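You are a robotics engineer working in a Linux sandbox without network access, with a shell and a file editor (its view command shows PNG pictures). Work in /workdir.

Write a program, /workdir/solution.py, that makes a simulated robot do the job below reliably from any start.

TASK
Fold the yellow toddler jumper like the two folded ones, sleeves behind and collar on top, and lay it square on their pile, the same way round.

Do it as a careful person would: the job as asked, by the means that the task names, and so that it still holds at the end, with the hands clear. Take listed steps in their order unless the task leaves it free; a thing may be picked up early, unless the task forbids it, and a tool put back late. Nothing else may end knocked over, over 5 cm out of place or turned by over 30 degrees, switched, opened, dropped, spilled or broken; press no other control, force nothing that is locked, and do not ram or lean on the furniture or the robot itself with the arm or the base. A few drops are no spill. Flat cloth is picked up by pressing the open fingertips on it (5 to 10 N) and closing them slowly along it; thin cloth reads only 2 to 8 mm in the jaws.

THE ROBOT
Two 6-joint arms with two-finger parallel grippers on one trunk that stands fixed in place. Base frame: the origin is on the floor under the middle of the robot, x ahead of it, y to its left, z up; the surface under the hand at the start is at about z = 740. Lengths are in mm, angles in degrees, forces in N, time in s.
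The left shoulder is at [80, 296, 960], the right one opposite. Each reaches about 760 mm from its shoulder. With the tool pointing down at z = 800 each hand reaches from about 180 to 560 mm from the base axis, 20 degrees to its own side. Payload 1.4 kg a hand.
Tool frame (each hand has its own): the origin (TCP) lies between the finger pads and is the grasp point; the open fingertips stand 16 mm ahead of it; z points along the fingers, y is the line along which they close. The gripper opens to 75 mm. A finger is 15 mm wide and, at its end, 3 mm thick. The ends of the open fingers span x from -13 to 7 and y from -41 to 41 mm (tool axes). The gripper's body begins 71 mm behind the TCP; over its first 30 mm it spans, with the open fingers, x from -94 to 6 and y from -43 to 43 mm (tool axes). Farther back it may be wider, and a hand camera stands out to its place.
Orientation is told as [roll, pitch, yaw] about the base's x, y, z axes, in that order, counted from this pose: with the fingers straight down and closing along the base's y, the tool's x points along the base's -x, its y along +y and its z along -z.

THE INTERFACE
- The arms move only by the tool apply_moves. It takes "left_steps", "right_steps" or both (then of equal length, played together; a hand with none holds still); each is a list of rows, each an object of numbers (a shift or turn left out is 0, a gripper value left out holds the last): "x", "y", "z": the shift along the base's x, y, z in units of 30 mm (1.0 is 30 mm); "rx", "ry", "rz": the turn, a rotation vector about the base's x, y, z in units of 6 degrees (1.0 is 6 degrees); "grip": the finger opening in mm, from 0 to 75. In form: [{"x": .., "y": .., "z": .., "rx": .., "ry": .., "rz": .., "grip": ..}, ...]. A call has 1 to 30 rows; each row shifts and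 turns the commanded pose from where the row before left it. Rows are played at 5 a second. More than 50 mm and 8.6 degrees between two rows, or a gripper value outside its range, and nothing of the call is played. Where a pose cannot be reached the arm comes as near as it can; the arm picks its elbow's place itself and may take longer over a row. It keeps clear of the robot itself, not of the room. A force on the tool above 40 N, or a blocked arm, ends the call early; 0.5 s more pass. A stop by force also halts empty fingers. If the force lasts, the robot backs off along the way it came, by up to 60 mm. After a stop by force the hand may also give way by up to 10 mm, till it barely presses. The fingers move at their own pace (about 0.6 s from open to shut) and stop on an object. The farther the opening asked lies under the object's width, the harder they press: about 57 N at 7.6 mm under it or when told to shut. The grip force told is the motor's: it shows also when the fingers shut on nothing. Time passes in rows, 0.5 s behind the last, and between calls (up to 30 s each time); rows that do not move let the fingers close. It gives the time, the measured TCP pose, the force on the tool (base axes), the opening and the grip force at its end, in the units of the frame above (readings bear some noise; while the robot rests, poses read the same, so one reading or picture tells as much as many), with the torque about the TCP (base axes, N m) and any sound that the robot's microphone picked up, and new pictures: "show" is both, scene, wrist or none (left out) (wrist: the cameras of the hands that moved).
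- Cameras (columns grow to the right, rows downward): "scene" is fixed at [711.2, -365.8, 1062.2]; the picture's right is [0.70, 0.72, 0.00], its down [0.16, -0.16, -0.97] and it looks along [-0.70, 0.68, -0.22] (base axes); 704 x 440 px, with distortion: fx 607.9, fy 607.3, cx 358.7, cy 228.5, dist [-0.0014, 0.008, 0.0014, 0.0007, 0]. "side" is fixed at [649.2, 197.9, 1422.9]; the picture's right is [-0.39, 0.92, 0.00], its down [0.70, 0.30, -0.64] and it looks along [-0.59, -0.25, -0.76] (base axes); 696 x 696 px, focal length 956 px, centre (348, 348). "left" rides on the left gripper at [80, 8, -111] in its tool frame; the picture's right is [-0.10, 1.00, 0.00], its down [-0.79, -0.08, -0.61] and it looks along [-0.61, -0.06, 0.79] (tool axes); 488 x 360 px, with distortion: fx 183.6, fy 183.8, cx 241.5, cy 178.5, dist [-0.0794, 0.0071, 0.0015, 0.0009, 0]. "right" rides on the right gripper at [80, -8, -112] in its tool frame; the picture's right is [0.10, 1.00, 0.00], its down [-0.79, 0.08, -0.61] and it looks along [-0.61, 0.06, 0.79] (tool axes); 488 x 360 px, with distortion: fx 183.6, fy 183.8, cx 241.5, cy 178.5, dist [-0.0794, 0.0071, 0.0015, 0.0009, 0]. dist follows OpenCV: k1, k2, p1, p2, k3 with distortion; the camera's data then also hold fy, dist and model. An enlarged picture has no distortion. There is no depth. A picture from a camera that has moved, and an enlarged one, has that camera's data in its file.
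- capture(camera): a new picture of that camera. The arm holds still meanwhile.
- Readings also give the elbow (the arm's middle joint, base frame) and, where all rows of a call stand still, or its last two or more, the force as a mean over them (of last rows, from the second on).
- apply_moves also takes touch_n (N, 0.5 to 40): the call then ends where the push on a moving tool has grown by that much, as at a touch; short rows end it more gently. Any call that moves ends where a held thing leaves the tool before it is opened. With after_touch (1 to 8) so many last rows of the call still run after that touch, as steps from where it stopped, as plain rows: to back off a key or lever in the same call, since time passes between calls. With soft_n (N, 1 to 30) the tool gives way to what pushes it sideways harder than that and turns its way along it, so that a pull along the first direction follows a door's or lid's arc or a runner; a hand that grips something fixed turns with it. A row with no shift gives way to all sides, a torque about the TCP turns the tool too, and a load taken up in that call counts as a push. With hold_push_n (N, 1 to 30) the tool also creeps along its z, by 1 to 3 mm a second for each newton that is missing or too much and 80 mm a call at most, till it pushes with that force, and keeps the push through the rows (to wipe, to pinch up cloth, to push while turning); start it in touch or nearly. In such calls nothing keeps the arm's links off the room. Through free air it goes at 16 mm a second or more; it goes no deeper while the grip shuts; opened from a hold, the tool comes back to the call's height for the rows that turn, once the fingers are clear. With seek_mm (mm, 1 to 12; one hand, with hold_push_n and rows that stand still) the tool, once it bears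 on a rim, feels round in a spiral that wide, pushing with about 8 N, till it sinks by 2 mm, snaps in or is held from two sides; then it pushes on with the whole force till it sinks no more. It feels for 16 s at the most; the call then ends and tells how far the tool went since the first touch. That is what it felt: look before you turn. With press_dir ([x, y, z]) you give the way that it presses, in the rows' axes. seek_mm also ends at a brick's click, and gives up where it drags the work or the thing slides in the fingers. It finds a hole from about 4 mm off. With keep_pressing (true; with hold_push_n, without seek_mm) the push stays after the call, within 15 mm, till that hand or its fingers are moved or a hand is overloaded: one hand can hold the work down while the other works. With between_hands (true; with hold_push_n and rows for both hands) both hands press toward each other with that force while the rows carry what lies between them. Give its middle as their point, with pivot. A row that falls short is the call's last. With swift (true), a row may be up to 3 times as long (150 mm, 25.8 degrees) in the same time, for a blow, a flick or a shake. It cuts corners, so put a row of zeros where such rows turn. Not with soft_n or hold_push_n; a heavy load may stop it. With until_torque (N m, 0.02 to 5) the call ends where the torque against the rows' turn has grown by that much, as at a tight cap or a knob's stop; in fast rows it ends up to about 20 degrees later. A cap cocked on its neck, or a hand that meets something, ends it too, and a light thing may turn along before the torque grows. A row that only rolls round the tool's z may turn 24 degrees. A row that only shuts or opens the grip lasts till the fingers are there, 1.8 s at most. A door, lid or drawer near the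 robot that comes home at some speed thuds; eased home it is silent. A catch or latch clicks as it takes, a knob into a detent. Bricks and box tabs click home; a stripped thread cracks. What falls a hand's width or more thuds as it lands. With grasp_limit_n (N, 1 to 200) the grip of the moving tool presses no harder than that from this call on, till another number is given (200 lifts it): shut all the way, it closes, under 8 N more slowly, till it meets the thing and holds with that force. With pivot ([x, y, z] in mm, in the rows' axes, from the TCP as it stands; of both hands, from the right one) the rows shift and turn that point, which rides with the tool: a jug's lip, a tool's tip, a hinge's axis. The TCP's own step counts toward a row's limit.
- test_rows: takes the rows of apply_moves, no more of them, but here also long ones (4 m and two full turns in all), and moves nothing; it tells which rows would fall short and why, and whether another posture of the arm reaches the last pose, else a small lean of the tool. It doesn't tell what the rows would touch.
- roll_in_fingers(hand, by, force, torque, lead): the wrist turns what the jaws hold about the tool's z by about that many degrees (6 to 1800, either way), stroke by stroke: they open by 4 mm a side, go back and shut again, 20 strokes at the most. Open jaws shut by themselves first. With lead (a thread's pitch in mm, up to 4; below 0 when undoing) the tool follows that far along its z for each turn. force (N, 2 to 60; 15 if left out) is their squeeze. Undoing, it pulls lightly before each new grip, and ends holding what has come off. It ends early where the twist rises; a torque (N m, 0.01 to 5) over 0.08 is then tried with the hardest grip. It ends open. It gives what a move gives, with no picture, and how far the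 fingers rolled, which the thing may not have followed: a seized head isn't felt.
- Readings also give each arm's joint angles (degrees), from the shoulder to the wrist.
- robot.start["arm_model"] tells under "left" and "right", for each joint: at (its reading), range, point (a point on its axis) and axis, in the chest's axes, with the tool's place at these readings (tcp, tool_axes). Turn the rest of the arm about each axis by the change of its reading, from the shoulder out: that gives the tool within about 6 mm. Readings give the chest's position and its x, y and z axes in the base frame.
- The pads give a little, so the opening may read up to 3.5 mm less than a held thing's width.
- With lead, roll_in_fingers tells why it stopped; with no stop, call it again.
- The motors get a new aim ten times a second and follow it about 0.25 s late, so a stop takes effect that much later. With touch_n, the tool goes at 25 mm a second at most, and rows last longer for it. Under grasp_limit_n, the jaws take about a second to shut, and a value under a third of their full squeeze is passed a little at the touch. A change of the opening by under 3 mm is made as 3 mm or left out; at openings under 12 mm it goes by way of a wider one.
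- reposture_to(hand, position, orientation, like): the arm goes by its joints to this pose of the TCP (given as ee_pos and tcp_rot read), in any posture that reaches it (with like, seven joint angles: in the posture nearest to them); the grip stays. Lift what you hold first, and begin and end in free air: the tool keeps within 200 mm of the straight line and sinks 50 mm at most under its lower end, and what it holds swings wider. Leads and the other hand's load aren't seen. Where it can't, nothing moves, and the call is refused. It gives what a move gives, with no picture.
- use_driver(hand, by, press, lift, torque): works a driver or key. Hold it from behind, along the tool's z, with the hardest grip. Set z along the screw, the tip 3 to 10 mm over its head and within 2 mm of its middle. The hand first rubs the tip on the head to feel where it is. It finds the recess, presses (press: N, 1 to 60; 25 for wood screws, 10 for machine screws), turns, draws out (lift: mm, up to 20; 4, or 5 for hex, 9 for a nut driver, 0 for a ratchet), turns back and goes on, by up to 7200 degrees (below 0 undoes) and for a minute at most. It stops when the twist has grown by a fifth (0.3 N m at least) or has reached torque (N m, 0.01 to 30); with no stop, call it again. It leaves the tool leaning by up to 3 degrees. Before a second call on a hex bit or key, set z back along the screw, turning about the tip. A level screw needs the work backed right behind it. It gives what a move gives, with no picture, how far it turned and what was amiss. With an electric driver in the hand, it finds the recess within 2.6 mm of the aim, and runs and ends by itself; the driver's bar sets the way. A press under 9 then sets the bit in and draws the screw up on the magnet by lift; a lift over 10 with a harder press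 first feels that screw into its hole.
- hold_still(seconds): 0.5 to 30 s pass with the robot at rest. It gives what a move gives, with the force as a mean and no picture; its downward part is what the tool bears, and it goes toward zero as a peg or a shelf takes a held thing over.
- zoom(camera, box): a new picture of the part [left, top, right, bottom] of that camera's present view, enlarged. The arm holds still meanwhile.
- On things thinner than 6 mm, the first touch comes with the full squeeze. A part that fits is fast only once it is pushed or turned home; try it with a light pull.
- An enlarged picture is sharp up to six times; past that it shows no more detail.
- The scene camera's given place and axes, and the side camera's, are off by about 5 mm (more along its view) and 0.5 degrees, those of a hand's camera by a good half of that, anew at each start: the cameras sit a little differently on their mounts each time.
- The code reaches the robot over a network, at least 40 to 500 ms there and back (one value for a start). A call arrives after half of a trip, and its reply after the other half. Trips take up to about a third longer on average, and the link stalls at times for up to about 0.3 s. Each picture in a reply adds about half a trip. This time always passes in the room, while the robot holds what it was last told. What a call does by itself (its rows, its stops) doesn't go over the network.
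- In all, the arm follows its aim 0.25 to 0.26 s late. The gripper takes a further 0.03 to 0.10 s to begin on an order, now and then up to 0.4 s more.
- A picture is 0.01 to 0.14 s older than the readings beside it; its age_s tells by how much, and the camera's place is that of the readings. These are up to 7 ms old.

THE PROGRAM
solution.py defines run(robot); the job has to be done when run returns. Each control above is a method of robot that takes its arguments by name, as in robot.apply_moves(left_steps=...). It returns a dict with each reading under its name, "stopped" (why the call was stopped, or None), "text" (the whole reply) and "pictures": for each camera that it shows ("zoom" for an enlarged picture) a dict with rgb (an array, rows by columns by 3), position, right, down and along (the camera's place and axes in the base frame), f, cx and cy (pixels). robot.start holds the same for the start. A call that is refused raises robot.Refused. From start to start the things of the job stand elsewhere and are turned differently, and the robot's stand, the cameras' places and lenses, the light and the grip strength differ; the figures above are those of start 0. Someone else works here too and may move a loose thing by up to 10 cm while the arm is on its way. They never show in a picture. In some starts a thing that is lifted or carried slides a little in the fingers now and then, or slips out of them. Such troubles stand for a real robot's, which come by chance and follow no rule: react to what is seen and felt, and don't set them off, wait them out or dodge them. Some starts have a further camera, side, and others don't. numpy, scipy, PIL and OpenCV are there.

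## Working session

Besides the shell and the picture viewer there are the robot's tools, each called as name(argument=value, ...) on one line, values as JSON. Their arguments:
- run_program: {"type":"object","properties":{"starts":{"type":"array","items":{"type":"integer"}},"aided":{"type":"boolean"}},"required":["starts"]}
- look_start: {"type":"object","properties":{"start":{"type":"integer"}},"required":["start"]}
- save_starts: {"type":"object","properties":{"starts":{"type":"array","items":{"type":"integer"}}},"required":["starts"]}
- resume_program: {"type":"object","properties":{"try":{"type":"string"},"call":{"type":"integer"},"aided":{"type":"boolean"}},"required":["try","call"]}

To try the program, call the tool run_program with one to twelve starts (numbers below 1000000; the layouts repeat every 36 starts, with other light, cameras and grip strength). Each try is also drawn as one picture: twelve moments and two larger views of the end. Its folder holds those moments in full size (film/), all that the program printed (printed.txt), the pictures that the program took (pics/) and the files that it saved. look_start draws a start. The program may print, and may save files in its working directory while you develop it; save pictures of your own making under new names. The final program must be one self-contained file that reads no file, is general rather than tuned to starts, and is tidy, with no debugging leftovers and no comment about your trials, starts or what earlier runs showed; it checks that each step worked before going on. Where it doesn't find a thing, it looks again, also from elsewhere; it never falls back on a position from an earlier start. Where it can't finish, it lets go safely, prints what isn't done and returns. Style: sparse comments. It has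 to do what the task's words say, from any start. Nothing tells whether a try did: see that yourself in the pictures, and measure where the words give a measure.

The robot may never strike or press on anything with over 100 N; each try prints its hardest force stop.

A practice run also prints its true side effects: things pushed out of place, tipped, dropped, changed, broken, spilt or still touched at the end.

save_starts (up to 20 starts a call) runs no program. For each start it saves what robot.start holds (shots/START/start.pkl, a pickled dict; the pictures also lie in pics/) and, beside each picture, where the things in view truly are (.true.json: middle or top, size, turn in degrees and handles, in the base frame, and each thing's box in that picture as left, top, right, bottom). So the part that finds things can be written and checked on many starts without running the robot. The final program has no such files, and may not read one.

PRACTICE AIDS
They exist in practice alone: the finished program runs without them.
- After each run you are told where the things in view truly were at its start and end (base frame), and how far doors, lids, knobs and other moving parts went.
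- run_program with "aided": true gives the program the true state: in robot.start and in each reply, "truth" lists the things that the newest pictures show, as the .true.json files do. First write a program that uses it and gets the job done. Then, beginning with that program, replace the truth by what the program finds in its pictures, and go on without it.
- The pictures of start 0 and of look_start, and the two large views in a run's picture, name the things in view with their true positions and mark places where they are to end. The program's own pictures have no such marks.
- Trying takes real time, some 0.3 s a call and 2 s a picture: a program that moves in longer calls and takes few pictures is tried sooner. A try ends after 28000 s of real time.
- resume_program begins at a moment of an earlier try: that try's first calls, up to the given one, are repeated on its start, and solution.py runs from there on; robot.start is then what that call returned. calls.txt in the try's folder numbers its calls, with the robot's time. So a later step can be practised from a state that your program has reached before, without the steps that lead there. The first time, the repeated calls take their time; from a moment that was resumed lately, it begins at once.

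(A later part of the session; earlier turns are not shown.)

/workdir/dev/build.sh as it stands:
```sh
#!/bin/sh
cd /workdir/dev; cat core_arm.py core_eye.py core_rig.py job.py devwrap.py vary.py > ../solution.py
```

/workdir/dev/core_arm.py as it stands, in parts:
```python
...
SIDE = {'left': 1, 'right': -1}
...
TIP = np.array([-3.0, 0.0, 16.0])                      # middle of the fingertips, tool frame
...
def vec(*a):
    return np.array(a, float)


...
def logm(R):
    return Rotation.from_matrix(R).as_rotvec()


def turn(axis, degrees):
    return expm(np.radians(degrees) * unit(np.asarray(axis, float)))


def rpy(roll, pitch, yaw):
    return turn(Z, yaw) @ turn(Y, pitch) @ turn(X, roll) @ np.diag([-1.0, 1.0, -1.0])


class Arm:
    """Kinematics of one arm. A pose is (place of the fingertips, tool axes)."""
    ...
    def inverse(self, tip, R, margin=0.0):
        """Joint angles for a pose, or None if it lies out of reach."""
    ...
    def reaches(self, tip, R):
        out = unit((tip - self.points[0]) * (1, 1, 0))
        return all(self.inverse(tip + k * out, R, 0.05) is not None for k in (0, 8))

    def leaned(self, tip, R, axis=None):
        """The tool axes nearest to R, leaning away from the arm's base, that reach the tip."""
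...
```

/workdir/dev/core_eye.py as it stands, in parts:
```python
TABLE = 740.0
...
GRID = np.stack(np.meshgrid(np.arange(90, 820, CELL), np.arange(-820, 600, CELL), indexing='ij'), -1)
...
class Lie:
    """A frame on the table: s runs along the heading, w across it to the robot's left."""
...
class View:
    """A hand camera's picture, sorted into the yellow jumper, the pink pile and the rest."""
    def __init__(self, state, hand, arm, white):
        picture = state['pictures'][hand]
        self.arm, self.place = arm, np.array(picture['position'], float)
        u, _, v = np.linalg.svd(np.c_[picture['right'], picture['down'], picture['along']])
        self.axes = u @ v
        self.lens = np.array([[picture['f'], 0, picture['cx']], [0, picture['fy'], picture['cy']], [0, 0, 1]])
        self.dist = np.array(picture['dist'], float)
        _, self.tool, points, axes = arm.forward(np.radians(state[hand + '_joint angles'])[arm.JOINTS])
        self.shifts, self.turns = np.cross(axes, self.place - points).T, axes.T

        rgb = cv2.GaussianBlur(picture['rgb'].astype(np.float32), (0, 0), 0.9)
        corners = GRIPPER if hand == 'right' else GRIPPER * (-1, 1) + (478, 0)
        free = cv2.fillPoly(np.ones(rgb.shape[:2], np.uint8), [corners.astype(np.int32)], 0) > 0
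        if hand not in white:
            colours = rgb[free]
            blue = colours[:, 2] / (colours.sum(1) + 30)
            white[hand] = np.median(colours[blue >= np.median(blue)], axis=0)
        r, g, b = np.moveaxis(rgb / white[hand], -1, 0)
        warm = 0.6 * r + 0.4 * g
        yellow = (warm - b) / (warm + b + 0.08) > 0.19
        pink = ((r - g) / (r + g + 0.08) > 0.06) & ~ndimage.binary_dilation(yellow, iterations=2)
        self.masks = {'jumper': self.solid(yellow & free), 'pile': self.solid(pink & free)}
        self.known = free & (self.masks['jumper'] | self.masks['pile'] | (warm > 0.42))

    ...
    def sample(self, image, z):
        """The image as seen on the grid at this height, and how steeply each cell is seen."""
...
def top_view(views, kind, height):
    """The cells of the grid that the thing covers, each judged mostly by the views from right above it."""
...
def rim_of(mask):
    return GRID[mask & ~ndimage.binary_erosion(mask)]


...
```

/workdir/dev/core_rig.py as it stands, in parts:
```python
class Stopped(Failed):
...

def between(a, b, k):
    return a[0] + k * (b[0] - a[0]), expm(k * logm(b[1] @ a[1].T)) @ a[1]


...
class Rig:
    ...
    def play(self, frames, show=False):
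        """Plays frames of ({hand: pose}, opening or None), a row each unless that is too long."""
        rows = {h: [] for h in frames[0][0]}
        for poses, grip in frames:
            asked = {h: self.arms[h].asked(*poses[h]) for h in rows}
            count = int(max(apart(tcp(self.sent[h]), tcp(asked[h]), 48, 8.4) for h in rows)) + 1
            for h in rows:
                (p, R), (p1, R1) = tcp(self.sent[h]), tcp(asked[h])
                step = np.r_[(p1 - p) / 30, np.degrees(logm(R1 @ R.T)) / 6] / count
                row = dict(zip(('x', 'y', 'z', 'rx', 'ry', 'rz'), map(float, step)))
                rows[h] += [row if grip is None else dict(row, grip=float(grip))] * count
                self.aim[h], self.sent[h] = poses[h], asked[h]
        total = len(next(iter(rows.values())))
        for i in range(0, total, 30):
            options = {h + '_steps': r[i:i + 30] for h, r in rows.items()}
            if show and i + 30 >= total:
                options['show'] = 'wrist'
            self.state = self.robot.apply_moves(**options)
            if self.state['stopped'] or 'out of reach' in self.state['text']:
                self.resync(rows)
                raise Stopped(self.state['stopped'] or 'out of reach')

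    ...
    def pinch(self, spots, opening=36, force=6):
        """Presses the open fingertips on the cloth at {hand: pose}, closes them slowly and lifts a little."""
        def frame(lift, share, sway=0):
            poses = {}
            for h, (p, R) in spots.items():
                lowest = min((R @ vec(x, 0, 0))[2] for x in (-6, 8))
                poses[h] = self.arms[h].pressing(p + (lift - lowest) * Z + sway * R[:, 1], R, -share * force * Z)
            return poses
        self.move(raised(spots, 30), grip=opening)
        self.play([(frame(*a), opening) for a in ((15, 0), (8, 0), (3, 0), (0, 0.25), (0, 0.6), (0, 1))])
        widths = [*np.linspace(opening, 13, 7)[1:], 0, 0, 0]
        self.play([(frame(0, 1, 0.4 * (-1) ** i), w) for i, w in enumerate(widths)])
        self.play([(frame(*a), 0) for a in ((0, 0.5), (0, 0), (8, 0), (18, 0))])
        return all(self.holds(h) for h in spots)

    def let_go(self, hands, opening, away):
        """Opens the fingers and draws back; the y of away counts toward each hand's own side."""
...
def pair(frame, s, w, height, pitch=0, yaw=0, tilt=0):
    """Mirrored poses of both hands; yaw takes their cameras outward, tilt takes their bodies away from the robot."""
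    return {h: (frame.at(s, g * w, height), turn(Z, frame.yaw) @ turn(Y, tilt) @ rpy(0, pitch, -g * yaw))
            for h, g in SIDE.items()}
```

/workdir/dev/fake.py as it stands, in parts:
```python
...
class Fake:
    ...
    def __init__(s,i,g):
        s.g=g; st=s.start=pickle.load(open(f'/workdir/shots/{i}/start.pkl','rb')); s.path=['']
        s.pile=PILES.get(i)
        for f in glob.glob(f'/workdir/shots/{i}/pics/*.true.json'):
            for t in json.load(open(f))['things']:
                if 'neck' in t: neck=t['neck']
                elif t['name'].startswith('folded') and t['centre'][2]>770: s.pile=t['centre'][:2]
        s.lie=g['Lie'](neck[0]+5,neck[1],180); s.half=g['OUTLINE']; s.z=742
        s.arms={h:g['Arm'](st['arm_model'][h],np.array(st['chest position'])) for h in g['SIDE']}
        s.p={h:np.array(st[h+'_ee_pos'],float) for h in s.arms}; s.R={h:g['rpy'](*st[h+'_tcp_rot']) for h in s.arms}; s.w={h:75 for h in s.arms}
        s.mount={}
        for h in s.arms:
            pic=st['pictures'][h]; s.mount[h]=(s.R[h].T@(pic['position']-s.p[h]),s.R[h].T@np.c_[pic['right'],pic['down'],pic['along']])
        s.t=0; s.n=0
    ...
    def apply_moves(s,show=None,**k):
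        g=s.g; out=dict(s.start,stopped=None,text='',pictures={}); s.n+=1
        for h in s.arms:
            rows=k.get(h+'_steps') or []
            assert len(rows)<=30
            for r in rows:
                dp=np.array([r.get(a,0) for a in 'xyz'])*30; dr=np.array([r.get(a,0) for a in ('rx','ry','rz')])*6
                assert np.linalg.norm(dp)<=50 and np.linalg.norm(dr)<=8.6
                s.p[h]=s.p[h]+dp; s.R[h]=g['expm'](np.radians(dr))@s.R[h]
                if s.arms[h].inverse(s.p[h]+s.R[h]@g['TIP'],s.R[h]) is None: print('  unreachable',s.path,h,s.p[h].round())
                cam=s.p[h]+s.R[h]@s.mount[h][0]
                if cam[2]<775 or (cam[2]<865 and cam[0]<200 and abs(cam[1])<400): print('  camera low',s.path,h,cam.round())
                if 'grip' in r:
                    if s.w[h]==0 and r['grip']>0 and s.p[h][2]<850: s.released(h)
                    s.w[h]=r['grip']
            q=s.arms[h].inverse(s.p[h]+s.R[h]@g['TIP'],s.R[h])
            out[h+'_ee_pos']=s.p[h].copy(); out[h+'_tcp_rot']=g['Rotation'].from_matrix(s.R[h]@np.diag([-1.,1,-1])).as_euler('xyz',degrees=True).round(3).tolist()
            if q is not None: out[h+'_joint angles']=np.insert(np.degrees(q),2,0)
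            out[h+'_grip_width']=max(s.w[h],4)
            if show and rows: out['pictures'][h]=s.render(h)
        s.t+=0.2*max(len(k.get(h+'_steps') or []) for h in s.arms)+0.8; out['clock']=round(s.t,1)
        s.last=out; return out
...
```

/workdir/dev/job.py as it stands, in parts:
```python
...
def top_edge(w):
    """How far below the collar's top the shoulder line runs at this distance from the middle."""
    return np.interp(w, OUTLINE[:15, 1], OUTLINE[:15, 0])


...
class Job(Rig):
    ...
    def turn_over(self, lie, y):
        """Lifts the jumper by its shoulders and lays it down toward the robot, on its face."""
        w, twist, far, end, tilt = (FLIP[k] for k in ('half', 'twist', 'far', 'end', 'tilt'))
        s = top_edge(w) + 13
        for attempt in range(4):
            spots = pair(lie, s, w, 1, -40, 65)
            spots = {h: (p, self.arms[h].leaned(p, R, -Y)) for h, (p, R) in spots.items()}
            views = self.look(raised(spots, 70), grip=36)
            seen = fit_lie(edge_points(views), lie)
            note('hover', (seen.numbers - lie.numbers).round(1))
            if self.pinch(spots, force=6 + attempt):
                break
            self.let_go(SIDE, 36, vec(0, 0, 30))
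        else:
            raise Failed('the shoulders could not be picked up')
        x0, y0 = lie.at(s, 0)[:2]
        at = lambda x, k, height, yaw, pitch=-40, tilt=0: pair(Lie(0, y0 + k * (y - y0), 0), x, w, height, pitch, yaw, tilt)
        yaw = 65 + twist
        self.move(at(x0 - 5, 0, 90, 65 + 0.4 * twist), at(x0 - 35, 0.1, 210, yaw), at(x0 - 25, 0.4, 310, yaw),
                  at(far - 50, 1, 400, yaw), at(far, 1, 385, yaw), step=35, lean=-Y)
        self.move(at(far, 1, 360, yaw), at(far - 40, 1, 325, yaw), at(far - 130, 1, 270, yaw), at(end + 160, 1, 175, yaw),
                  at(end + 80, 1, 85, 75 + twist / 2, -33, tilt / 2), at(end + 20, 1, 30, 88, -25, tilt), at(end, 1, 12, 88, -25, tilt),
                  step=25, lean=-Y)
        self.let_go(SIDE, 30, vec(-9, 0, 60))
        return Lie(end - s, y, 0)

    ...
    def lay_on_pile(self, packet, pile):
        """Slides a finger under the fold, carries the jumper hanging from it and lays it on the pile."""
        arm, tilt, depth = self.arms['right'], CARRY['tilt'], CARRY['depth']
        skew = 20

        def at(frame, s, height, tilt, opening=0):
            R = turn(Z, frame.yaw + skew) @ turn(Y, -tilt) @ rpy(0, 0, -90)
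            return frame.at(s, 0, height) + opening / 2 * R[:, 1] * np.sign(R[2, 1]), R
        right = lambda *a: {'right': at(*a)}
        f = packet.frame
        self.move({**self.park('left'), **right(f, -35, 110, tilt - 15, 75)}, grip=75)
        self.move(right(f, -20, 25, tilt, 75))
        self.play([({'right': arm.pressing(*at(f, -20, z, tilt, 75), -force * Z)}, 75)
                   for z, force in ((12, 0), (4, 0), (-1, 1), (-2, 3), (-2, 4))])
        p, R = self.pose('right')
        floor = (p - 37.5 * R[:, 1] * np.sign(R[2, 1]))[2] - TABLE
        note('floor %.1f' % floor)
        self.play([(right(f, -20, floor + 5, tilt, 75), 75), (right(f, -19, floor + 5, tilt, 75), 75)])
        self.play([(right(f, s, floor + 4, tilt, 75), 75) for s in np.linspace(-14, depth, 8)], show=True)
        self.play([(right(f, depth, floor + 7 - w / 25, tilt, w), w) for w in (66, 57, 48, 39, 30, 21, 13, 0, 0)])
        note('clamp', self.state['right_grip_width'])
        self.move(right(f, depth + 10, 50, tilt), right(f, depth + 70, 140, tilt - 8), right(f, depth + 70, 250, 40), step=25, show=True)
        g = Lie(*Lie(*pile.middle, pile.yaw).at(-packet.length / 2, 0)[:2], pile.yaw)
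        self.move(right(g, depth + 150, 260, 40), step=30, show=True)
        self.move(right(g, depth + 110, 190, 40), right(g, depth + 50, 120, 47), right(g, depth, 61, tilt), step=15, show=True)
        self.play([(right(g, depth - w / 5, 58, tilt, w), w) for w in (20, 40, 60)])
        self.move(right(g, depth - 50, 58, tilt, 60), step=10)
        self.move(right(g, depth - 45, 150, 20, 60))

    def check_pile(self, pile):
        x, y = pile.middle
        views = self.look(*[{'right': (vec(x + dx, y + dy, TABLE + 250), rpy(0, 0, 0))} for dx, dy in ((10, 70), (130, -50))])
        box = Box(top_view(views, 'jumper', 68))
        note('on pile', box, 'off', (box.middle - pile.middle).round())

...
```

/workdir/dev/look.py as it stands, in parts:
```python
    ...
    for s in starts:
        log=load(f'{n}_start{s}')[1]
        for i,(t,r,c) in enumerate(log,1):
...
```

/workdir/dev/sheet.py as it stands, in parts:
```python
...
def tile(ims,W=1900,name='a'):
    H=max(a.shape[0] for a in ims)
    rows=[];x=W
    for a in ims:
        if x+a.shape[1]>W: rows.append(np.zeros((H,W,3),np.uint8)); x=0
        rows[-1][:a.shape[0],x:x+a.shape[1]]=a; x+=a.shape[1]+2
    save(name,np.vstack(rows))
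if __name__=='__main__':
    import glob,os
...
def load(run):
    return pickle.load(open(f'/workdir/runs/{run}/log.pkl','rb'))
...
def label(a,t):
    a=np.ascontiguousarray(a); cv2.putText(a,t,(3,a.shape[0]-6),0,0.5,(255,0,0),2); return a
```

```bash
cd /workdir/dev; cat > t7.py <<'E'
import pickle
exec(open('core_arm.py').read()+open('core_eye.py').read()+open('core_rig.py').read()+open('job.py').read())
st=pickle.load(open('../shots/8/start.pkl','rb'))
arms={h:Arm(st['arm_model'][h],vec(0,0,960)) for h in SIDE}
for nx,ny in ((596,0),(613,75),(625,0),(649,-48),(646,-100),(646,50)):
  for pitch,yaw in ((-40,65),(-36,65),(-30,65),(-25,70)):
    o=[]
    for h,(p,R) in pair(Lie(nx+5+8,ny,180),top_edge(115)+13,115,1,pitch,yaw).items():
        L=arms[h].leaned(p,R,-Y); o.append((round(np.degrees(np.linalg.norm(logm(L@R.T)))),round((L@(vec(80,8*SIDE[h],-111)-TIP))[2]),round(np.degrees(np.arcsin(L[2,1])))))
    print(nx,ny,pitch,yaw,o)
# lay-down reach on the pile
A=arms['right']
for px,py in ((302,-454),(302,-604),(402,-454),(402,-604),(352,-504),(250,-420),(450,-650)):
    o=[]
    for skew in (0,10,20,30,-10):
        ok=''
        for s,z,t in ((178,260,40),(138,190,40),(78,120,47),(28,61,55),(-22,58,55),(-17,150,20)):
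            R=turn(Z,skew)@turn(Y,-t)@rpy(0,0,-90); ok+='+' if A.reaches(vec(px-90+s,py,740+z),R) else '-'
        o.append(ok)
    print(px,py,o)
for ex in (380,410,440,470):
  for y in (20,-20,-60):
    o=[]
    for skew in (0,10,20,30):
        ok=''
        for s,z,t in ((-35,110,40),(-20,25,55),(28,20,55),(98,140,47),(98,250,40)):
            R=turn(Z,skew)@turn(Y,-t)@rpy(0,0,-90); ok+='+' if A.reaches(vec(ex+s,y,740+z),R) else '-'
        R=turn(Z,skew)@turn(Y,-55)@rpy(0,0,-90); q=A.inverse(vec(ex-20,y,765),R)
        o.append(ok+str(None if q is None else np.degrees(q[3:]).round()))
    print(ex,y,o)
E
python3 t7.py
```

```text
596 0 -40 65 [(0, 44, 0), (0, 44, 0)]
596 0 -36 65 [(0, 54, 0), (0, 54, 0)]
596 0 -30 65 [(0, 68, 0), (0, 68, 0)]
596 0 -25 70 [(0, 80, 0), (0, 80, 0)]
613 75 -40 65 [(0, 44, 0), (0, 44, 0)]
613 75 -36 65 [(0, 54, 0), (0, 54, 0)]
613 75 -30 65 [(0, 68, 0), (0, 68, 0)]
613 75 -25 70 [(0, 80, 0), (1, 79, -1)]
625 0 -40 65 [(0, 44, 0), (0, 44, 0)]
625 0 -36 65 [(0, 54, 0), (0, 54, 0)]
625 0 -30 65 [(0, 68, 0), (0, 68, 0)]
625 0 -25 70 [(0, 80, 0), (0, 80, 0)]
649 -48 -40 65 [(0, 44, 0), (0, 44, 0)]
649 -48 -36 65 [(0, 54, 0), (0, 54, 0)]
649 -48 -30 65 [(2, 67, 2), (0, 68, 0)]
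649 -48 -25 70 [(7, 75, 7), (2, 79, -2)]
646 -100 -40 65 [(0, 44, 0), (0, 44, 0)]
646 -100 -36 65 [(1, 53, 1), (0, 54, 0)]
646 -100 -30 65 [(6, 63, 5), (0, 68, 0)]
646 -100 -25 70 [(11, 72, 10), (0, 80, 0)]
646 50 -40 65 [(0, 44, 0), (0, 44, 0)]
646 50 -36 65 [(0, 54, 0), (0, 54, 0)]
646 50 -30 65 [(0, 68, 0), (2, 67, -2)]
646 50 -25 70 [(1, 79, 1), (7, 75, -7)]
302 -454 ['++++++', '++++++', '++++++', '++++++', '++++++']
302 -604 ['++++++', '++++++', '++++++', '-+++++', '++++++']
402 -454 ['++++++', '++++++', '++++++', '++++++', '++++++']
402 -604 ['++++++', '++++++', '-+++++', '--++++', '++++++']
352 -504 ['++++++', '++++++', '++++++', '++++++', '++++++']
250 -420 ['++++++', '++++++', '++++++', '++++++', '++++++']
450 -650 ['-+++++', '--++++', '--++++', '---+++', '-+++++']
380 20 ['-----None', '---++None', '-++++[-54. 116. 110.]', '+++++[-59. 104. 100.]']
380 -20 ['-----None', '--+++None', '+++++[-62. 112. 107.]', '+++++[-66.  99.  97.]']
380 -60 ['-----None', '-++++[-62. 120. 114.]', '+++++[-70. 107. 102.]', '+++++[-73.  93.  92.]']
410 20 ['-----None', '--+++None', '+++++[-52. 113. 107.]', '+++++[-56. 101.  98.]']
410 -20 ['-----None', '-++++[-51. 121. 114.]', '+++++[-59. 109. 104.]', '+++++[-62.  96.  94.]']
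410 -60 ['---++None', '+++++[-60. 116. 110.]', '+++++[-66. 103. 100.]', '+++++[-67.  90.  90.]']
440 20 ['-----None', '-++++[-42. 121. 115.]', '+++++[-49. 110. 105.]', '+++++[-52.  98.  96.]']
440 -20 ['-----None', '-++++[-50. 117. 111.]', '+++++[-56. 106. 101.]', '+++++[-57.  93.  92.]']
440 -60 ['--+++None', '+++++[-57. 113. 107.]', '+++++[-61. 100.  97.]', '+++++[-61.  88.  88.]']
470 20 ['-----None', '-++++[-40. 118. 112.]', '+++++[-46. 107. 103.]', '+++++[-49.  96.  94.]']
470 -20 ['---++None', '+++++[-47. 115. 109.]', '+++++[-52. 103.  99.]', '+++++[-53.  91.  91.]']
470 -60 ['--+++[-46. 121. 115.]', '+++++[-54. 110. 105.]', '+++++[-57.  98.  96.]', '+++++[-56.  86.  87.]']
```

```bash
cd /workdir; grep -h "^#" runs/0*/log.txt | sed -E 's/^#[0-9]+ .*real [0-9]+ ?//' | sed -E 's/[0-9.]+/N/g' | sort | uniq -c | sort -rn | head -12; grep -h "    |" runs/01*/log.txt | sed -E 's/[0-9.-]+/N/g' | cut -c1-220 | sort | uniq -c | sort -rn | head -20
```

```text
   1264 
      8 stopped in row N (right hand): the force on the tool passed its limit at N N (the readings are from after the stop); the commanded pose is now the measured one
      2 stopped in row N (right hand): the held thing left the tool; the commanded pose is now the measured one
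      8     | stops so far: N, the hardest at N N
```

```bash
cd /workdir/dev; python3 - <<'E'
s=open('core_rig.py').read()
s=s.replace('''def between(a''','''class Dropped(Stopped):
    pass


def between(a''',1)
s=s.replace('''                raise Stopped(self.state['stopped'] or 'out of reach')''','''                why = self.state['stopped'] or 'out of reach'
                raise (Dropped if 'left the tool' in why else Stopped)(why)''')
s=s.replace('''        widths = [*np.linspace(opening, 13, 7)[1:], 0, 0, 0]
        self.play([(frame(0, 1, 0.4 * (-1) ** i), w) for i, w in enumerate(widths)])
        self.play([(frame(*a), 0) for a in ((0, 0.5), (0, 0), (8, 0), (18, 0))])
''','''        widths = [*np.linspace(opening, 13, 7)[1:], 0, 0, 0]
        with suppress(Dropped):
            self.play([(frame(0, 1, 0.4 * (-1) ** i), w) for i, w in enumerate(widths)])
        with suppress(Dropped):
            self.play([(frame(*a), 0) for a in ((0, 0.5), (0, 0), (8, 0), (18, 0))])
''')
open('core_rig.py','w').write(s)
s=open('core_arm.py').read()
s="from contextlib import suppress\n\n"+s
open('core_arm.py','w').write(s)
s=open('job.py').read()
s=s.replace("pair(lie, s, w, 1, -40, 65)","pair(lie, s, w, 1, -38, 65)").replace("skew = 20","skew = 22")
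open('job.py','w').write(s)
s=open('fake.py').read()
s=s.replace("if cam[2]<775 or","if cam[2]<775+min(0,(s.p[h]+s.R[h]@g['TIP'])[2]-742) or")
open('fake.py','w').write(s)
E
./build.sh; python3 fake.py 0 1 2 3 4 5 6 7 8 9 10 11 2>&1 | cut -c1-200| uniq | head -60
```

```text
start 0
  time 160 calls 73
start 1
  time 160 calls 73
start 2
  time 160 calls 73
start 3
  time 162 calls 73
start 4
  time 160 calls 73
start 5
  time 160 calls 73
start 6
  time 162 calls 73
start 7
  time 160 calls 73
start 8
  time 160 calls 73
start 9
  time 162 calls 73
start 10
  time 161 calls 73
start 11
  time 161 calls 73
```

run_program(starts=[0,1,2,3,4,5,6,7,8,9,10,11])

```text
start 0: the program ran to its end; ended at 51 s after 24 calls; force stops 0; side effects: none; picture: runs/012_start0/film.png
truly, at the start (base frame, mm): yellow toddler jumper middle [359.0, 101.0, 742.0], its own corners (two of the hem, then the upper outer ends) [[259.0, 454.0, 746.0], [257.0, -252.0, 746.0], [500.0, -64.0, 741.0], [501.0, 265.0, 741.0]], the middle of its top edge [542.0, 100.0, 742.0], 100% lying open; folded toddler jumper middle [302.0, -454.0, 778.0], turned -89.0 degrees; folded toddler jumper middle [296.0, -447.0, 753.0], turned -91.0 degrees
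truly, at the end (base frame, mm): yellow toddler jumper middle [439.0, 32.0, 746.0], its own corners (two of the hem, then the upper outer ends) [[598.0, 159.0, 749.0], [594.0, -110.0, 760.0], [310.0, -118.0, 753.0], [306.0, 162.0, 765.0]], the middle of its top edge [253.0, 26.0, 744.0], 77% lying open
FAILED 24 TypeError("unsupported operand type(s) for -: 'NoneType' and 'float'") ['spread_sleeves', 'pinch', 'frame', 'pressing', 'forward']

start 1: the program ran to its end; ended at 170 s after 75 calls; force stops 0; side effects: none; picture: runs/012_start1/film.png
truly, at the start (base frame, mm): yellow toddler jumper middle [442.0, 12.0, 742.0], its own corners (two of the hem, then the upper outer ends) [[362.0, 371.0, 746.0], [320.0, -334.0, 746.0], [574.0, -160.0, 741.0], [593.0, 168.0, 741.0]], the middle of its top edge [625.0, 1.0, 742.0], 100% lying open; folded toddler jumper middle [352.0, -554.0, 778.0], turned -89.0 degrees; folded toddler jumper middle [346.0, -547.0, 753.0], turned -91.0 degrees
truly, at the end (base frame, mm): yellow toddler jumper middle [368.0, -7.0, 750.0], its own corners (two of the hem, then the upper outer ends) [[395.0, -18.0, 746.0], [393.0, -60.0, 756.0], [256.0, -45.0, 752.0], [244.0, 46.0, 769.0]], the middle of its top edge [215.0, 3.0, 743.0], 48% lying open
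FAILED 75 Failed('the shoulders could not be picked up') ['fold_in_half']

start 2: the program ran to its end; ended at 60 s after 26 calls; force stops 0; side effects: none; picture: runs/012_start2/film.png
truly, at the start (base frame, mm): yellow toddler jumper middle [430.0, 66.0, 742.0], its own corners (two of the hem, then the upper outer ends) [[313.0, 414.0, 746.0], [346.0, -291.0, 746.0], [579.0, -91.0, 741.0], [564.0, 237.0, 741.0]], the middle of its top edge [613.0, 75.0, 742.0], 100% lying open
truly, at the end (base frame, mm): yellow toddler jumper middle [441.0, 21.0, 746.0], its own corners (two of the hem, then the upper outer ends) [[582.0, 176.0, 757.0], [609.0, -114.0, 745.0], [311.0, -131.0, 759.0], [302.0, 165.0, 752.0]], the middle of its top edge [260.0, 17.0, 742.0], 78% lying open; folded toddler jumper middle [352.0, -504.0, 778.0], turned -89.0 degrees; folded toddler jumper middle [346.0, -497.0, 753.0], turned -91.0 degrees
FAILED 26 TypeError("unsupported operand type(s) for -: 'NoneType' and 'float'") ['spread_sleeves', 'pinch', 'frame', 'pressing', 'forward']

start 3: the program ran to its end; ended at 54 s after 26 calls; force stops 0; side effects: none; picture: runs/012_start3/film.png
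truly, at the start (base frame, mm): yellow toddler jumper middle [466.0, -47.0, 742.0], its own corners (two of the hem, then the upper outer ends) [[368.0, 307.0, 746.0], [363.0, -399.0, 746.0], [606.0, -212.0, 741.0], [609.0, 116.0, 741.0]], the middle of its top edge [649.0, -48.0, 742.0], 100% lying open; folded toddler jumper middle [352.0, -604.0, 778.0], turned -89.0 degrees; folded toddler jumper middle [346.0, -597.0, 753.0], turned -91.0 degrees
truly, at the end (base frame, mm): yellow toddler jumper middle [431.0, -54.0, 745.0], its own corners (two of the hem, then the upper outer ends) [[583.0, 95.0, 745.0], [582.0, -221.0, 743.0], [304.0, -190.0, 768.0], [307.0, 97.0, 750.0]], the middle of its top edge [264.0, -57.0, 757.0], 82% lying open
FAILED 26 TypeError("unsupported operand type(s) for -: 'NoneType' and 'float'") ['spread_sleeves', 'pinch', 'frame', 'pressing', 'forward']

start 4: the program ran to its end; ended at 50 s after 22 calls; force stops 0; side effects: none; picture: runs/012_start4/film.png
truly, at the start (base frame, mm): yellow toddler jumper middle [441.0, 1.0, 742.0], its own corners (two of the hem, then the upper outer ends) [[350.0, 357.0, 746.0], [330.0, -349.0, 746.0], [578.0, -167.0, 741.0], [587.0, 161.0, 741.0]], the middle of its top edge [624.0, -4.0, 742.0], 100% lying open
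truly, at the end (base frame, mm): yellow toddler jumper middle [449.0, -27.0, 746.0], its own corners (two of the hem, then the upper outer ends) [[616.0, 100.0, 745.0], [608.0, -162.0, 745.0], [310.0, -176.0, 755.0], [321.0, 118.0, 763.0]], the middle of its top edge [255.0, -25.0, 742.0], 79% lying open
FAILED 22 IndexError('index -1 is out of bounds for axis 0 with size 0') ['spread_sleeves', 'sleeve_end', 'percentile', '_quantile_unchecked', '_ureduce', '_quantile_ureduce_func', '_quantile']

start 5: the program ran to its end; ended at 50 s after 24 calls; force stops 0; side effects: none; picture: runs/012_start5/film.png
truly, at the start (base frame, mm): yellow toddler jumper middle [380.0, 68.0, 742.0], its own corners (two of the hem, then the upper outer ends) [[299.0, 426.0, 746.0], [260.0, -279.0, 746.0], [512.0, -104.0, 741.0], [531.0, 224.0, 741.0]], the middle of its top edge [563.0, 58.0, 742.0], 100% lying open; folded toddler jumper middle [302.0, -504.0, 778.0], turned -89.0 degrees; folded toddler jumper middle [296.0, -497.0, 753.0], turned -91.0 degrees
truly, at the end (base frame, mm): yellow toddler jumper middle [443.0, 24.0, 745.0], its own corners (two of the hem, then the upper outer ends) [[587.0, 198.0, 743.0], [600.0, -140.0, 756.0], [310.0, -133.0, 755.0], [300.0, 166.0, 747.0]], the middle of its top edge [263.0, 17.0, 742.0], 84% lying open
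FAILED 24 TypeError("unsupported operand type(s) for -: 'NoneType' and 'float'") ['spread_sleeves', 'pinch', 'frame', 'pressing', 'forward']

start 6: the program ran to its end; ended at 63 s after 26 calls; force stops 0; side effects: none; picture: runs/012_start6/film.png
truly, at the start (base frame, mm): yellow toddler jumper middle [463.0, -100.0, 742.0], its own corners (two of the hem, then the upper outer ends) [[362.0, 253.0, 746.0], [362.0, -453.0, 746.0], [605.0, -265.0, 741.0], [605.0, 64.0, 741.0]], the middle of its top edge [646.0, -100.0, 742.0], 100% lying open; folded toddler jumper middle [402.0, -604.0, 778.0], turned -89.0 degrees; folded toddler jumper middle [396.0, -597.0, 753.0], turned -91.0 degrees
truly, at the end (base frame, mm): yellow toddler jumper middle [453.0, -48.0, 746.0], its own corners (two of the hem, then the upper outer ends) [[587.0, 97.0, 745.0], [624.0, -189.0, 745.0], [330.0, -173.0, 767.0], [311.0, 72.0, 741.0]], the middle of its top edge [270.0, -56.0, 742.0], 74% lying open; folded toddler jumper middle [396.0, -597.0, 753.0], turned -91.0 degrees; folded toddler jumper middle [402.0, -604.0, 778.0], turned -89.0 degrees
FAILED 26 TypeError("unsupported operand type(s) for -: 'NoneType' and 'float'") ['spread_sleeves', 'pinch', 'frame', 'pressing', 'forward']

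start 7: the program ran to its end; ended at 180 s after 97 calls; force stops 0; side effects: none; picture: runs/012_start7/film.png
truly, at the start (base frame, mm): yellow toddler jumper middle [413.0, 50.0, 742.0], its own corners (two of the hem, then the upper outer ends) [[312.0, 403.0, 746.0], [312.0, -303.0, 746.0], [555.0, -115.0, 741.0], [555.0, 214.0, 741.0]], the middle of its top edge [596.0, 50.0, 742.0], 100% lying open
truly, at the end (base frame, mm): yellow toddler jumper middle [347.0, -445.0, 811.0], its own corners (two of the hem, then the upper outer ends) [[321.0, -426.0, 802.0], [318.0, -444.0, 814.0], [438.0, -514.0, 801.0], [405.0, -416.0, 811.0]], the middle of its top edge [435.0, -435.0, 805.0], 20% lying open; folded toddler jumper middle [352.0, -454.0, 778.0], turned -89.0 degrees; folded toddler jumper middle [346.0, -447.0, 753.0], turned -91.0 degrees; green muslin middle [408.0, -751.0, 758.0], its own corners [[396.0, -754.0, 741.0], [370.0, -832.0, 741.0], [476.0, -805.0, 741.0], [507.0, -673.0, 741.0]], 29% lying open

start 8: the program ran to its end; ended at 51 s after 26 calls; force stops 0; side effects: none; picture: runs/012_start8/film.png
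truly, at the start (base frame, mm): yellow toddler jumper middle [413.0, 0.0, 742.0], its own corners (two of the hem, then the upper outer ends) [[312.0, 353.0, 746.0], [312.0, -353.0, 746.0], [555.0, -165.0, 741.0], [555.0, 164.0, 741.0]], the middle of its top edge [596.0, 0.0, 742.0], 100% lying open; folded toddler jumper middle [352.0, -504.0, 778.0], turned -89.0 degrees; folded toddler jumper middle [346.0, -497.0, 753.0], turned -91.0 degrees
truly, at the end (base frame, mm): yellow toddler jumper middle [443.0, 2.0, 745.0], its own corners (two of the hem, then the upper outer ends) [[590.0, 135.0, 745.0], [600.0, -150.0, 744.0], [305.0, -146.0, 761.0], [305.0, 160.0, 754.0]], the middle of its top edge [251.0, 6.0, 742.0], 83% lying open; folded toddler jumper middle [352.0, -504.0, 778.0], turned -89.0 degrees; folded toddler jumper middle [346.0, -497.0, 753.0], turned -91.0 degrees
FAILED 26 TypeError("unsupported operand type(s) for -: 'NoneType' and 'float'") ['spread_sleeves', 'pinch', 'frame', 'pressing', 'forward']

start 9: the program ran to its end; ended at 263 s after 115 calls; force stops 0; side effects: none; picture: runs/012_start9/film.png
truly, at the start (base frame, mm): yellow toddler jumper middle [363.0, -100.0, 742.0], its own corners (two of the hem, then the upper outer ends) [[262.0, 253.0, 746.0], [262.0, -453.0, 746.0], [505.0, -264.0, 741.0], [505.0, 64.0, 741.0]], the middle of its top edge [546.0, -100.0, 742.0], 100% lying open; folded toddler jumper middle [302.0, -604.0, 778.0], turned -89.0 degrees; folded toddler jumper middle [296.0, -597.0, 753.0], turned -91.0 degrees
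truly, at the end (base frame, mm): yellow toddler jumper middle [307.0, -604.0, 811.0], its own corners (two of the hem, then the upper outer ends) [[284.0, -559.0, 818.0], [266.0, -627.0, 816.0], [405.0, -666.0, 786.0], [377.0, -562.0, 800.0]], the middle of its top edge [404.0, -591.0, 789.0], 21% lying open; folded toddler jumper middle [301.0, -604.0, 778.0], turned -89.0 degrees; folded toddler jumper middle [296.0, -597.0, 753.0], turned -91.0 degrees; green muslin middle [358.0, -901.0, 758.0], its own corners [[346.0, -904.0, 741.0], [320.0, -982.0, 741.0], [426.0, -955.0, 741.0], [457.0, -823.0, 741.0]], 29% lying open

start 10: the program ran to its end; ended at 46 s after 24 calls; force stops 0; side effects: none; picture: runs/012_start10/film.png
truly, at the start (base frame, mm): yellow toddler jumper middle [463.0, -50.0, 742.0], its own corners (two of the hem, then the upper outer ends) [[362.0, 303.0, 746.0], [362.0, -403.0, 746.0], [605.0, -215.0, 741.0], [605.0, 114.0, 741.0]], the middle of its top edge [646.0, -50.0, 742.0], 100% lying open; folded toddler jumper middle [402.0, -554.0, 778.0], turned -89.0 degrees; folded toddler jumper middle [396.0, -547.0, 753.0], turned -91.0 degrees
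truly, at the end (base frame, mm): yellow toddler jumper middle [444.0, -36.0, 746.0], its own corners (two of the hem, then the upper outer ends) [[595.0, 101.0, 746.0], [611.0, -185.0, 758.0], [322.0, -192.0, 753.0], [311.0, 87.0, 769.0]], the middle of its top edge [258.0, -48.0, 742.0], 77% lying open; folded toddler jumper middle [402.0, -554.0, 778.0], turned -89.0 degrees; folded toddler jumper middle [396.0, -547.0, 753.0], turned -91.0 degrees
FAILED 24 IndexError('index -1 is out of bounds for axis 0 with size 0') ['spread_sleeves', 'sleeve_end', 'percentile', '_quantile_unchecked', '_ureduce', '_quantile_ureduce_func', '_quantile']

start 11: the program ran to its end; ended at 59 s after 26 calls; force stops 0; side effects: none; picture: runs/012_start11/film.png
truly, at the start (base frame, mm): yellow toddler jumper middle [363.0, 50.0, 742.0], its own corners (two of the hem, then the upper outer ends) [[262.0, 403.0, 746.0], [262.0, -303.0, 746.0], [505.0, -114.0, 741.0], [505.0, 214.0, 741.0]], the middle of its top edge [546.0, 50.0, 742.0], 100% lying open; folded toddler jumper middle [302.0, -454.0, 778.0], turned -89.0 degrees; folded toddler jumper middle [296.0, -447.0, 753.0], turned -91.0 degrees
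truly, at the end (base frame, mm): yellow toddler jumper middle [440.0, 25.0, 745.0], its own corners (two of the hem, then the upper outer ends) [[592.0, 199.0, 748.0], [578.0, -124.0, 750.0], [299.0, -129.0, 754.0], [306.0, 179.0, 754.0]], the middle of its top edge [257.0, 27.0, 742.0], 85% lying open
FAILED 26 TypeError("unsupported operand type(s) for -: 'NoneType' and 'float'") ['spread_sleeves', 'pinch', 'frame', 'pressing', 'forward']
```

```bash
cd /workdir/dev; cat > tv.py <<'E'
"""tv.py RUN starts tag[:index] halfwidth scale [height] -> calibrated ortho mosaics of runs of consecutive look calls"""
import sys,pickle,glob
from sheet import tile,label,load,bright,fit
exec(open('core_arm.py').read()+open('core_eye.py').read())
def groups(run):
    st,log=load(run); out=[]; prev=None
    for i,(t,r,e) in enumerate(log,1):
        if t.endswith('look') and r.get('pictures'):
            if prev!=(t,i-1): out.append((t,i,[]))
            out[-1][2].append((r,e)); prev=(t,i)
    return st,out
def ortho(st,items,height,half,scale,xr=(170,690),yc=None,overlay=True):
    arms={h:Arm(st['arm_model'][h],np.array(st['chest position'])) for h in SIDE}; white={}; views=[]
    acc=np.zeros(GRID.shape[:2]+(3,)); best=np.zeros(GRID.shape[:2])
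    for r,e in items:
        for h in SIDE:
            if h in r['pictures']:
                arms[h].errors=e[h]; v=View(r,h,arms[h],white); views.append((v,r['pictures'][h]['rgb']/white[h]*190))
    m=top_view([v for v,_ in views],'jumper',height)
    P=GRID[m] if m.any() else GRID.reshape(-1,2)
    yc=(P[:,1].min()+P[:,1].max())/2 if yc is None else yc
    if xr is None: c=(P[:,0].min()+P[:,0].max())/2; xr=(c-half,c+half)
    xs=np.arange(xr[1],xr[0],-scale); ys=np.arange(yc+half,yc-half,-scale)
    G=globals()['GRID']; globals()['GRID']=np.stack(np.meshgrid(xs,ys,indexing='ij'),-1)
    acc=np.zeros(GRID.shape[:2]+(3,)); best=np.zeros(GRID.shape[:2])
    for v,rgb in views:
        seen,steep=v.sample(np.dstack([rgb,v.known|ndimage.binary_closing(v.known,iterations=4)]),TABLE+height); w=(seen[...,3]>0.99)*steep
        k=w>best; acc[k]=seen[...,:3][k]; best=np.maximum(best,w)
    globals()['GRID']=G
    a=np.clip(acc,0,255).astype(np.uint8)
    for x in range(100,900,100):
        i=int((xr[1]-x)/scale); cv2.line(a,(0,i),(12,i),(0,90,255),1); cv2.putText(a,str(x),(14,i+4),0,0.4,(0,90,255),1)
    for y in range(-900,900,100):
        j=int((yc+half-y)/scale); cv2.line(a,(j,0),(j,12),(0,90,255),1); cv2.putText(a,str(y),(j+2,22),0,0.4,(0,90,255),1)
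    if overlay:
        for x,y in rim_of(m)[::3]: cv2.circle(a,(int((yc+half-y)/scale),int((xr[1]-x)/scale)),0,(255,0,0),-1)
    return a
if __name__=='__main__':
    n,starts,tags=sys.argv[1],sys.argv[2].split(','),sys.argv[3].split(',')
    half,scale=float(sys.argv[4]),float(sys.argv[5]); height=float(sys.argv[6]) if len(sys.argv)>6 else 5
    ims=[]
    for s in starts:
        st,gs=groups(f'{n}_start{s}')
        for tag in tags:
            tag,_,k=tag.partition(':'); sel=[g for g in gs if tag in g[0]]
            if k: sel=sel[int(k):][:1]
            for t,i,items in sel:
                small=any(w in t for w in('packet','pile'))
                ims.append(label(ortho(st,items,68 if 'check_pile' in t else 18 if 'packet' in t else height,half,scale,None if small else (170,690)),f'{s} #{i} {t.split("/")[0]}'))
    tile(ims,1990)
E
grep -h NOTE ../runs/012_start{0,1,2,3,4,5,6,7,8,9,10,11}/log.txt | grep -v FAILED | sed 's/array//g' | cut -c6-170; python3 tv.py 012 0,1,2,3,4,5,6,7,8,9,10,11 spread:0 280 1.15
```

```text
variant {'half': 110, 'twist': 25, 'far': 690, 'end': 285, 'tilt': 0} {'w': 70, 'inset': 12, 'over': 13, 'drag': 30, 'yaw': 80}
jumper [564.8  97.3 180.1] miss 1.0 [([-0.1, -0. ,  1. , -3.7, -1.7,  1.5]), ([ 0.4,  1.6, -1.1, -0.9,  2.1, -5.7])]
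hover [ 0.7 -5.4 -0.2]
face down [260.  -5.  10.] {'left': (([144., 172.]), 119, 24), 'right': (([289., 171.]), 267, 9)}
variant {'half': 125, 'twist': 25, 'far': 690, 'end': 285, 'tilt': 0} {'w': 78, 'inset': 12, 'over': 13, 'drag': 30, 'yaw': 80}
jumper [648.9   5.6 177.3] miss 0.8 [([ 0.3,  0.3, -0.1, -2.5,  1.5,  1.3]), ([ 0.8, -0.8,  0.7, -4.9, -1.2, -0.2])]
hover [3.2 5.  1.1]
face down [227.  -4.  -1.] {'left': (([301., 189.]), 283, 13), 'right': (([278., 192.]), 261, 15)}
face down [225.   4.  -4.] {'left': (([218., 321.]), 279, 50), 'right': (([236., 307.]), 282, 44)}
strip middle [419. -16.] yaw 0.9 size 343 x 217 out 16 near 6 hem 301
variant {'half': 110, 'twist': 40, 'far': 690, 'end': 285, 'tilt': 0} {'w': 62, 'inset': 12, 'over': 13, 'drag': 30, 'yaw': 80}
jumper [624.8  66.4 181.9] miss 0.8 [([ 1.3, -0.4,  0.6, -1.8,  0.1, -1.6]), ([-0.7, -0.3,  1.7, -0.5,  0.1,  1.5])]
hover [ 2.8 -3.4 -0.6]
face down [235.  -4.  -2.] {'left': (([312., 172.]), 290, 8), 'right': (([341., 157.]), 316, 4)}
variant {'half': 125, 'twist': 40, 'far': 690, 'end': 285, 'tilt': 0} {'w': 70, 'inset': 12, 'over': 13, 'drag': 30, 'yaw': 80}
jumper [654.8 -57.  178.8] miss 0.7 [([ 1.1, -0.1,  0.6, -0.7,  0.2,  1.9]), ([-0.1, -0.8,  1.7,  0.3,  0.7,  0.1])]
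hover [2.1 1.6 0. ]
face down [ 250. -117.   19.] {'left': (([281., 167.]), 258, 8), 'right': (([247., 220.]), 241, 24)}
variant {'half': 110, 'twist': 25, 'far': 690, 'end': 285, 'tilt': -15} {'w': 78, 'inset': 12, 'over': 13, 'drag': 30, 'yaw': 80}
jumper [633.4  -2.3 178.7] miss 0.8 [([ 0.2, -0.3,  1.3,  0.2,  0.6,  1.8]), ([ 0.7,  0. ,  0.4, -0.8, -0.2, -3.1])]
hover [1.5 1.3 0.3]
variant {'half': 125, 'twist': 25, 'far': 690, 'end': 285, 'tilt': -15} {'w': 62, 'inset': 12, 'over': 13, 'drag': 30, 'yaw': 80}
jumper [576.8  55.2 176.7] miss 0.8 [([ 0.5,  0.8, -0.6,  0. , -0.2, -0.4]), ([-0.8,  1.5, -1.1,  2.2, -0.8, -0.4])]
hover [ 0.1 -1.6 -0.3]
face down [251.  -8.   7.] {'left': (([322., 162.]), 299, 6), 'right': (([301., 172.]), 279, 9)}
variant {'half': 110, 'twist': 40, 'far': 690, 'end': 285, 'tilt': -15} {'w': 70, 'inset': 12, 'over': 13, 'drag': 30, 'yaw': 80}
jumper [ 645.3 -110.4  178.8] miss 0.8 [([ 1.8,  0.3, -0.2,  0.6,  2. , -1.9]), ([-0.1, -0.7,  2.3,  1.4,  1.3,  0.6])]
hover [2.9 4.8 0.4]
face down [251. -53.  -3.] {'left': (([284., 171.]), 262, 9), 'right': (([190., 172.]), 166, 16)}
variant {'half': 125, 'twist': 40, 'far': 690, 'end': 285, 'tilt': -15} {'w': 78, 'inset': 12, 'over': 13, 'drag': 30, 'yaw': 80}
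jumper [615.1  47.8 180.3] miss 0.9 [([-0.6, -0. ,  0.2, -1.3, -2.6,  1.5]), ([ 0.8, -0.2,  0.2, -2.9,  2. , -2.1])]
hover [1.2 2.3 0.8]
face down [229.   9.  -3.] {'left': (([290., 204.]), 275, 17), 'right': (([289., 166.]), 265, 8)}
face down [245.   7.  -0.] {'left': (([231., 290.]), 267, 42), 'right': (([223., 296.]), 264, 45)}
strip middle [431.   7.] yaw 3.7 size 339 x 185 out 42 near 2 hem 337
packet middle [527.  -8.] yaw 1.9 size 165 x 226 out 14
pile middle [ 364. -456.] yaw 0.1 size 173 x 169 out 5
floor -1.1
clamp 10.0
on pile middle [ 374. -455.] yaw 0.7 size 158 x 166 out 8 off [9. 1.]
variant {'half': 110, 'twist': 25, 'far': 720, 'end': 285, 'tilt': 0} {'w': 62, 'inset': 12, 'over': 13, 'drag': 30, 'yaw': 80}
jumper [604.7   1.6 180.3] miss 0.9 [([-0.1,  0.5,  0.9, -0.3, -0.9,  1.2]), ([ 0.3,  0.3,  0.6, -0.3, -1. ,  0.4])]
hover [ 1.2 -2.7 -0.5]
face down [236. -19.  -2.] {'left': (([315., 171.]), 293, 8), 'right': (([334., 157.]), 308, 5)}
variant {'half': 125, 'twist': 25, 'far': 720, 'end': 285, 'tilt': 0} {'w': 70, 'inset': 12, 'over': 13, 'drag': 30, 'yaw': 80}
jumper [563.8 -92.7 181. ] miss 0.8 [([ 0.1,  0.7,  0.1, -0.1,  2.8,  0.9]), ([ 1.4,  0.5,  0.1, -2.6,  0.4, -3.1])]
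hover [ 1.1 -7.6 -1. ]
face down [242. -65.   1.] {'left': (([268., 170.]), 246, 9), 'right': (([304., 169.]), 281, 8)}
face down [244. -62.   0.] {'left': (([245., 273.]), 267, 37), 'right': (([242., 306.]), 285, 43)}
face down [238. -68.   2.] {'left': (([242., 301.]), 282, 42), 'right': (([239., 305.]), 283, 44)}
strip middle [430. -61.] yaw -0.5 size 335 x 195 out 29 near -2 hem 334
packet middle [532. -65.] yaw 9.9 size 180 x 209 out 30
pile middle [ 326. -601.] yaw 0.7 size 172 x 169 out 4
floor -2.3
clamp 8.8
on pile middle [ 343. -605.] yaw 5.9 size 161 x 166 out 16 off [17. -4.]
variant {'half': 110, 'twist': 40, 'far': 720, 'end': 285, 'tilt': 0} {'w': 78, 'inset': 12, 'over': 13, 'drag': 30, 'yaw': 80}
jumper [656.6 -63.1 179. ] miss 0.7 [([ 1.1,  0.2, -0.2, -1.7, -1.5, -0.8]), ([-0.9,  0.5,  0.4,  1.4,  0. , -1.5])]
hover [2.6 2.3 0.3]
variant {'half': 125, 'twist': 40, 'far': 720, 'end': 285, 'tilt': 0} {'w': 62, 'inset': 12, 'over': 13, 'drag': 30, 'yaw': 80}
jumper [557.4  49.8 180.5] miss 0.8 [([ 0. , -0.2,  1. ,  0.3, -1. , -1.1]), ([ 0.1,  0.7,  0.7, -0.3, -0.4,  1.5])]
hover [-0.1 -2.8  0. ]
face down [244.   5.   1.] {'left': (([316., 179.]), 295, 10), 'right': (([286., 166.]), 263, 8)}
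```

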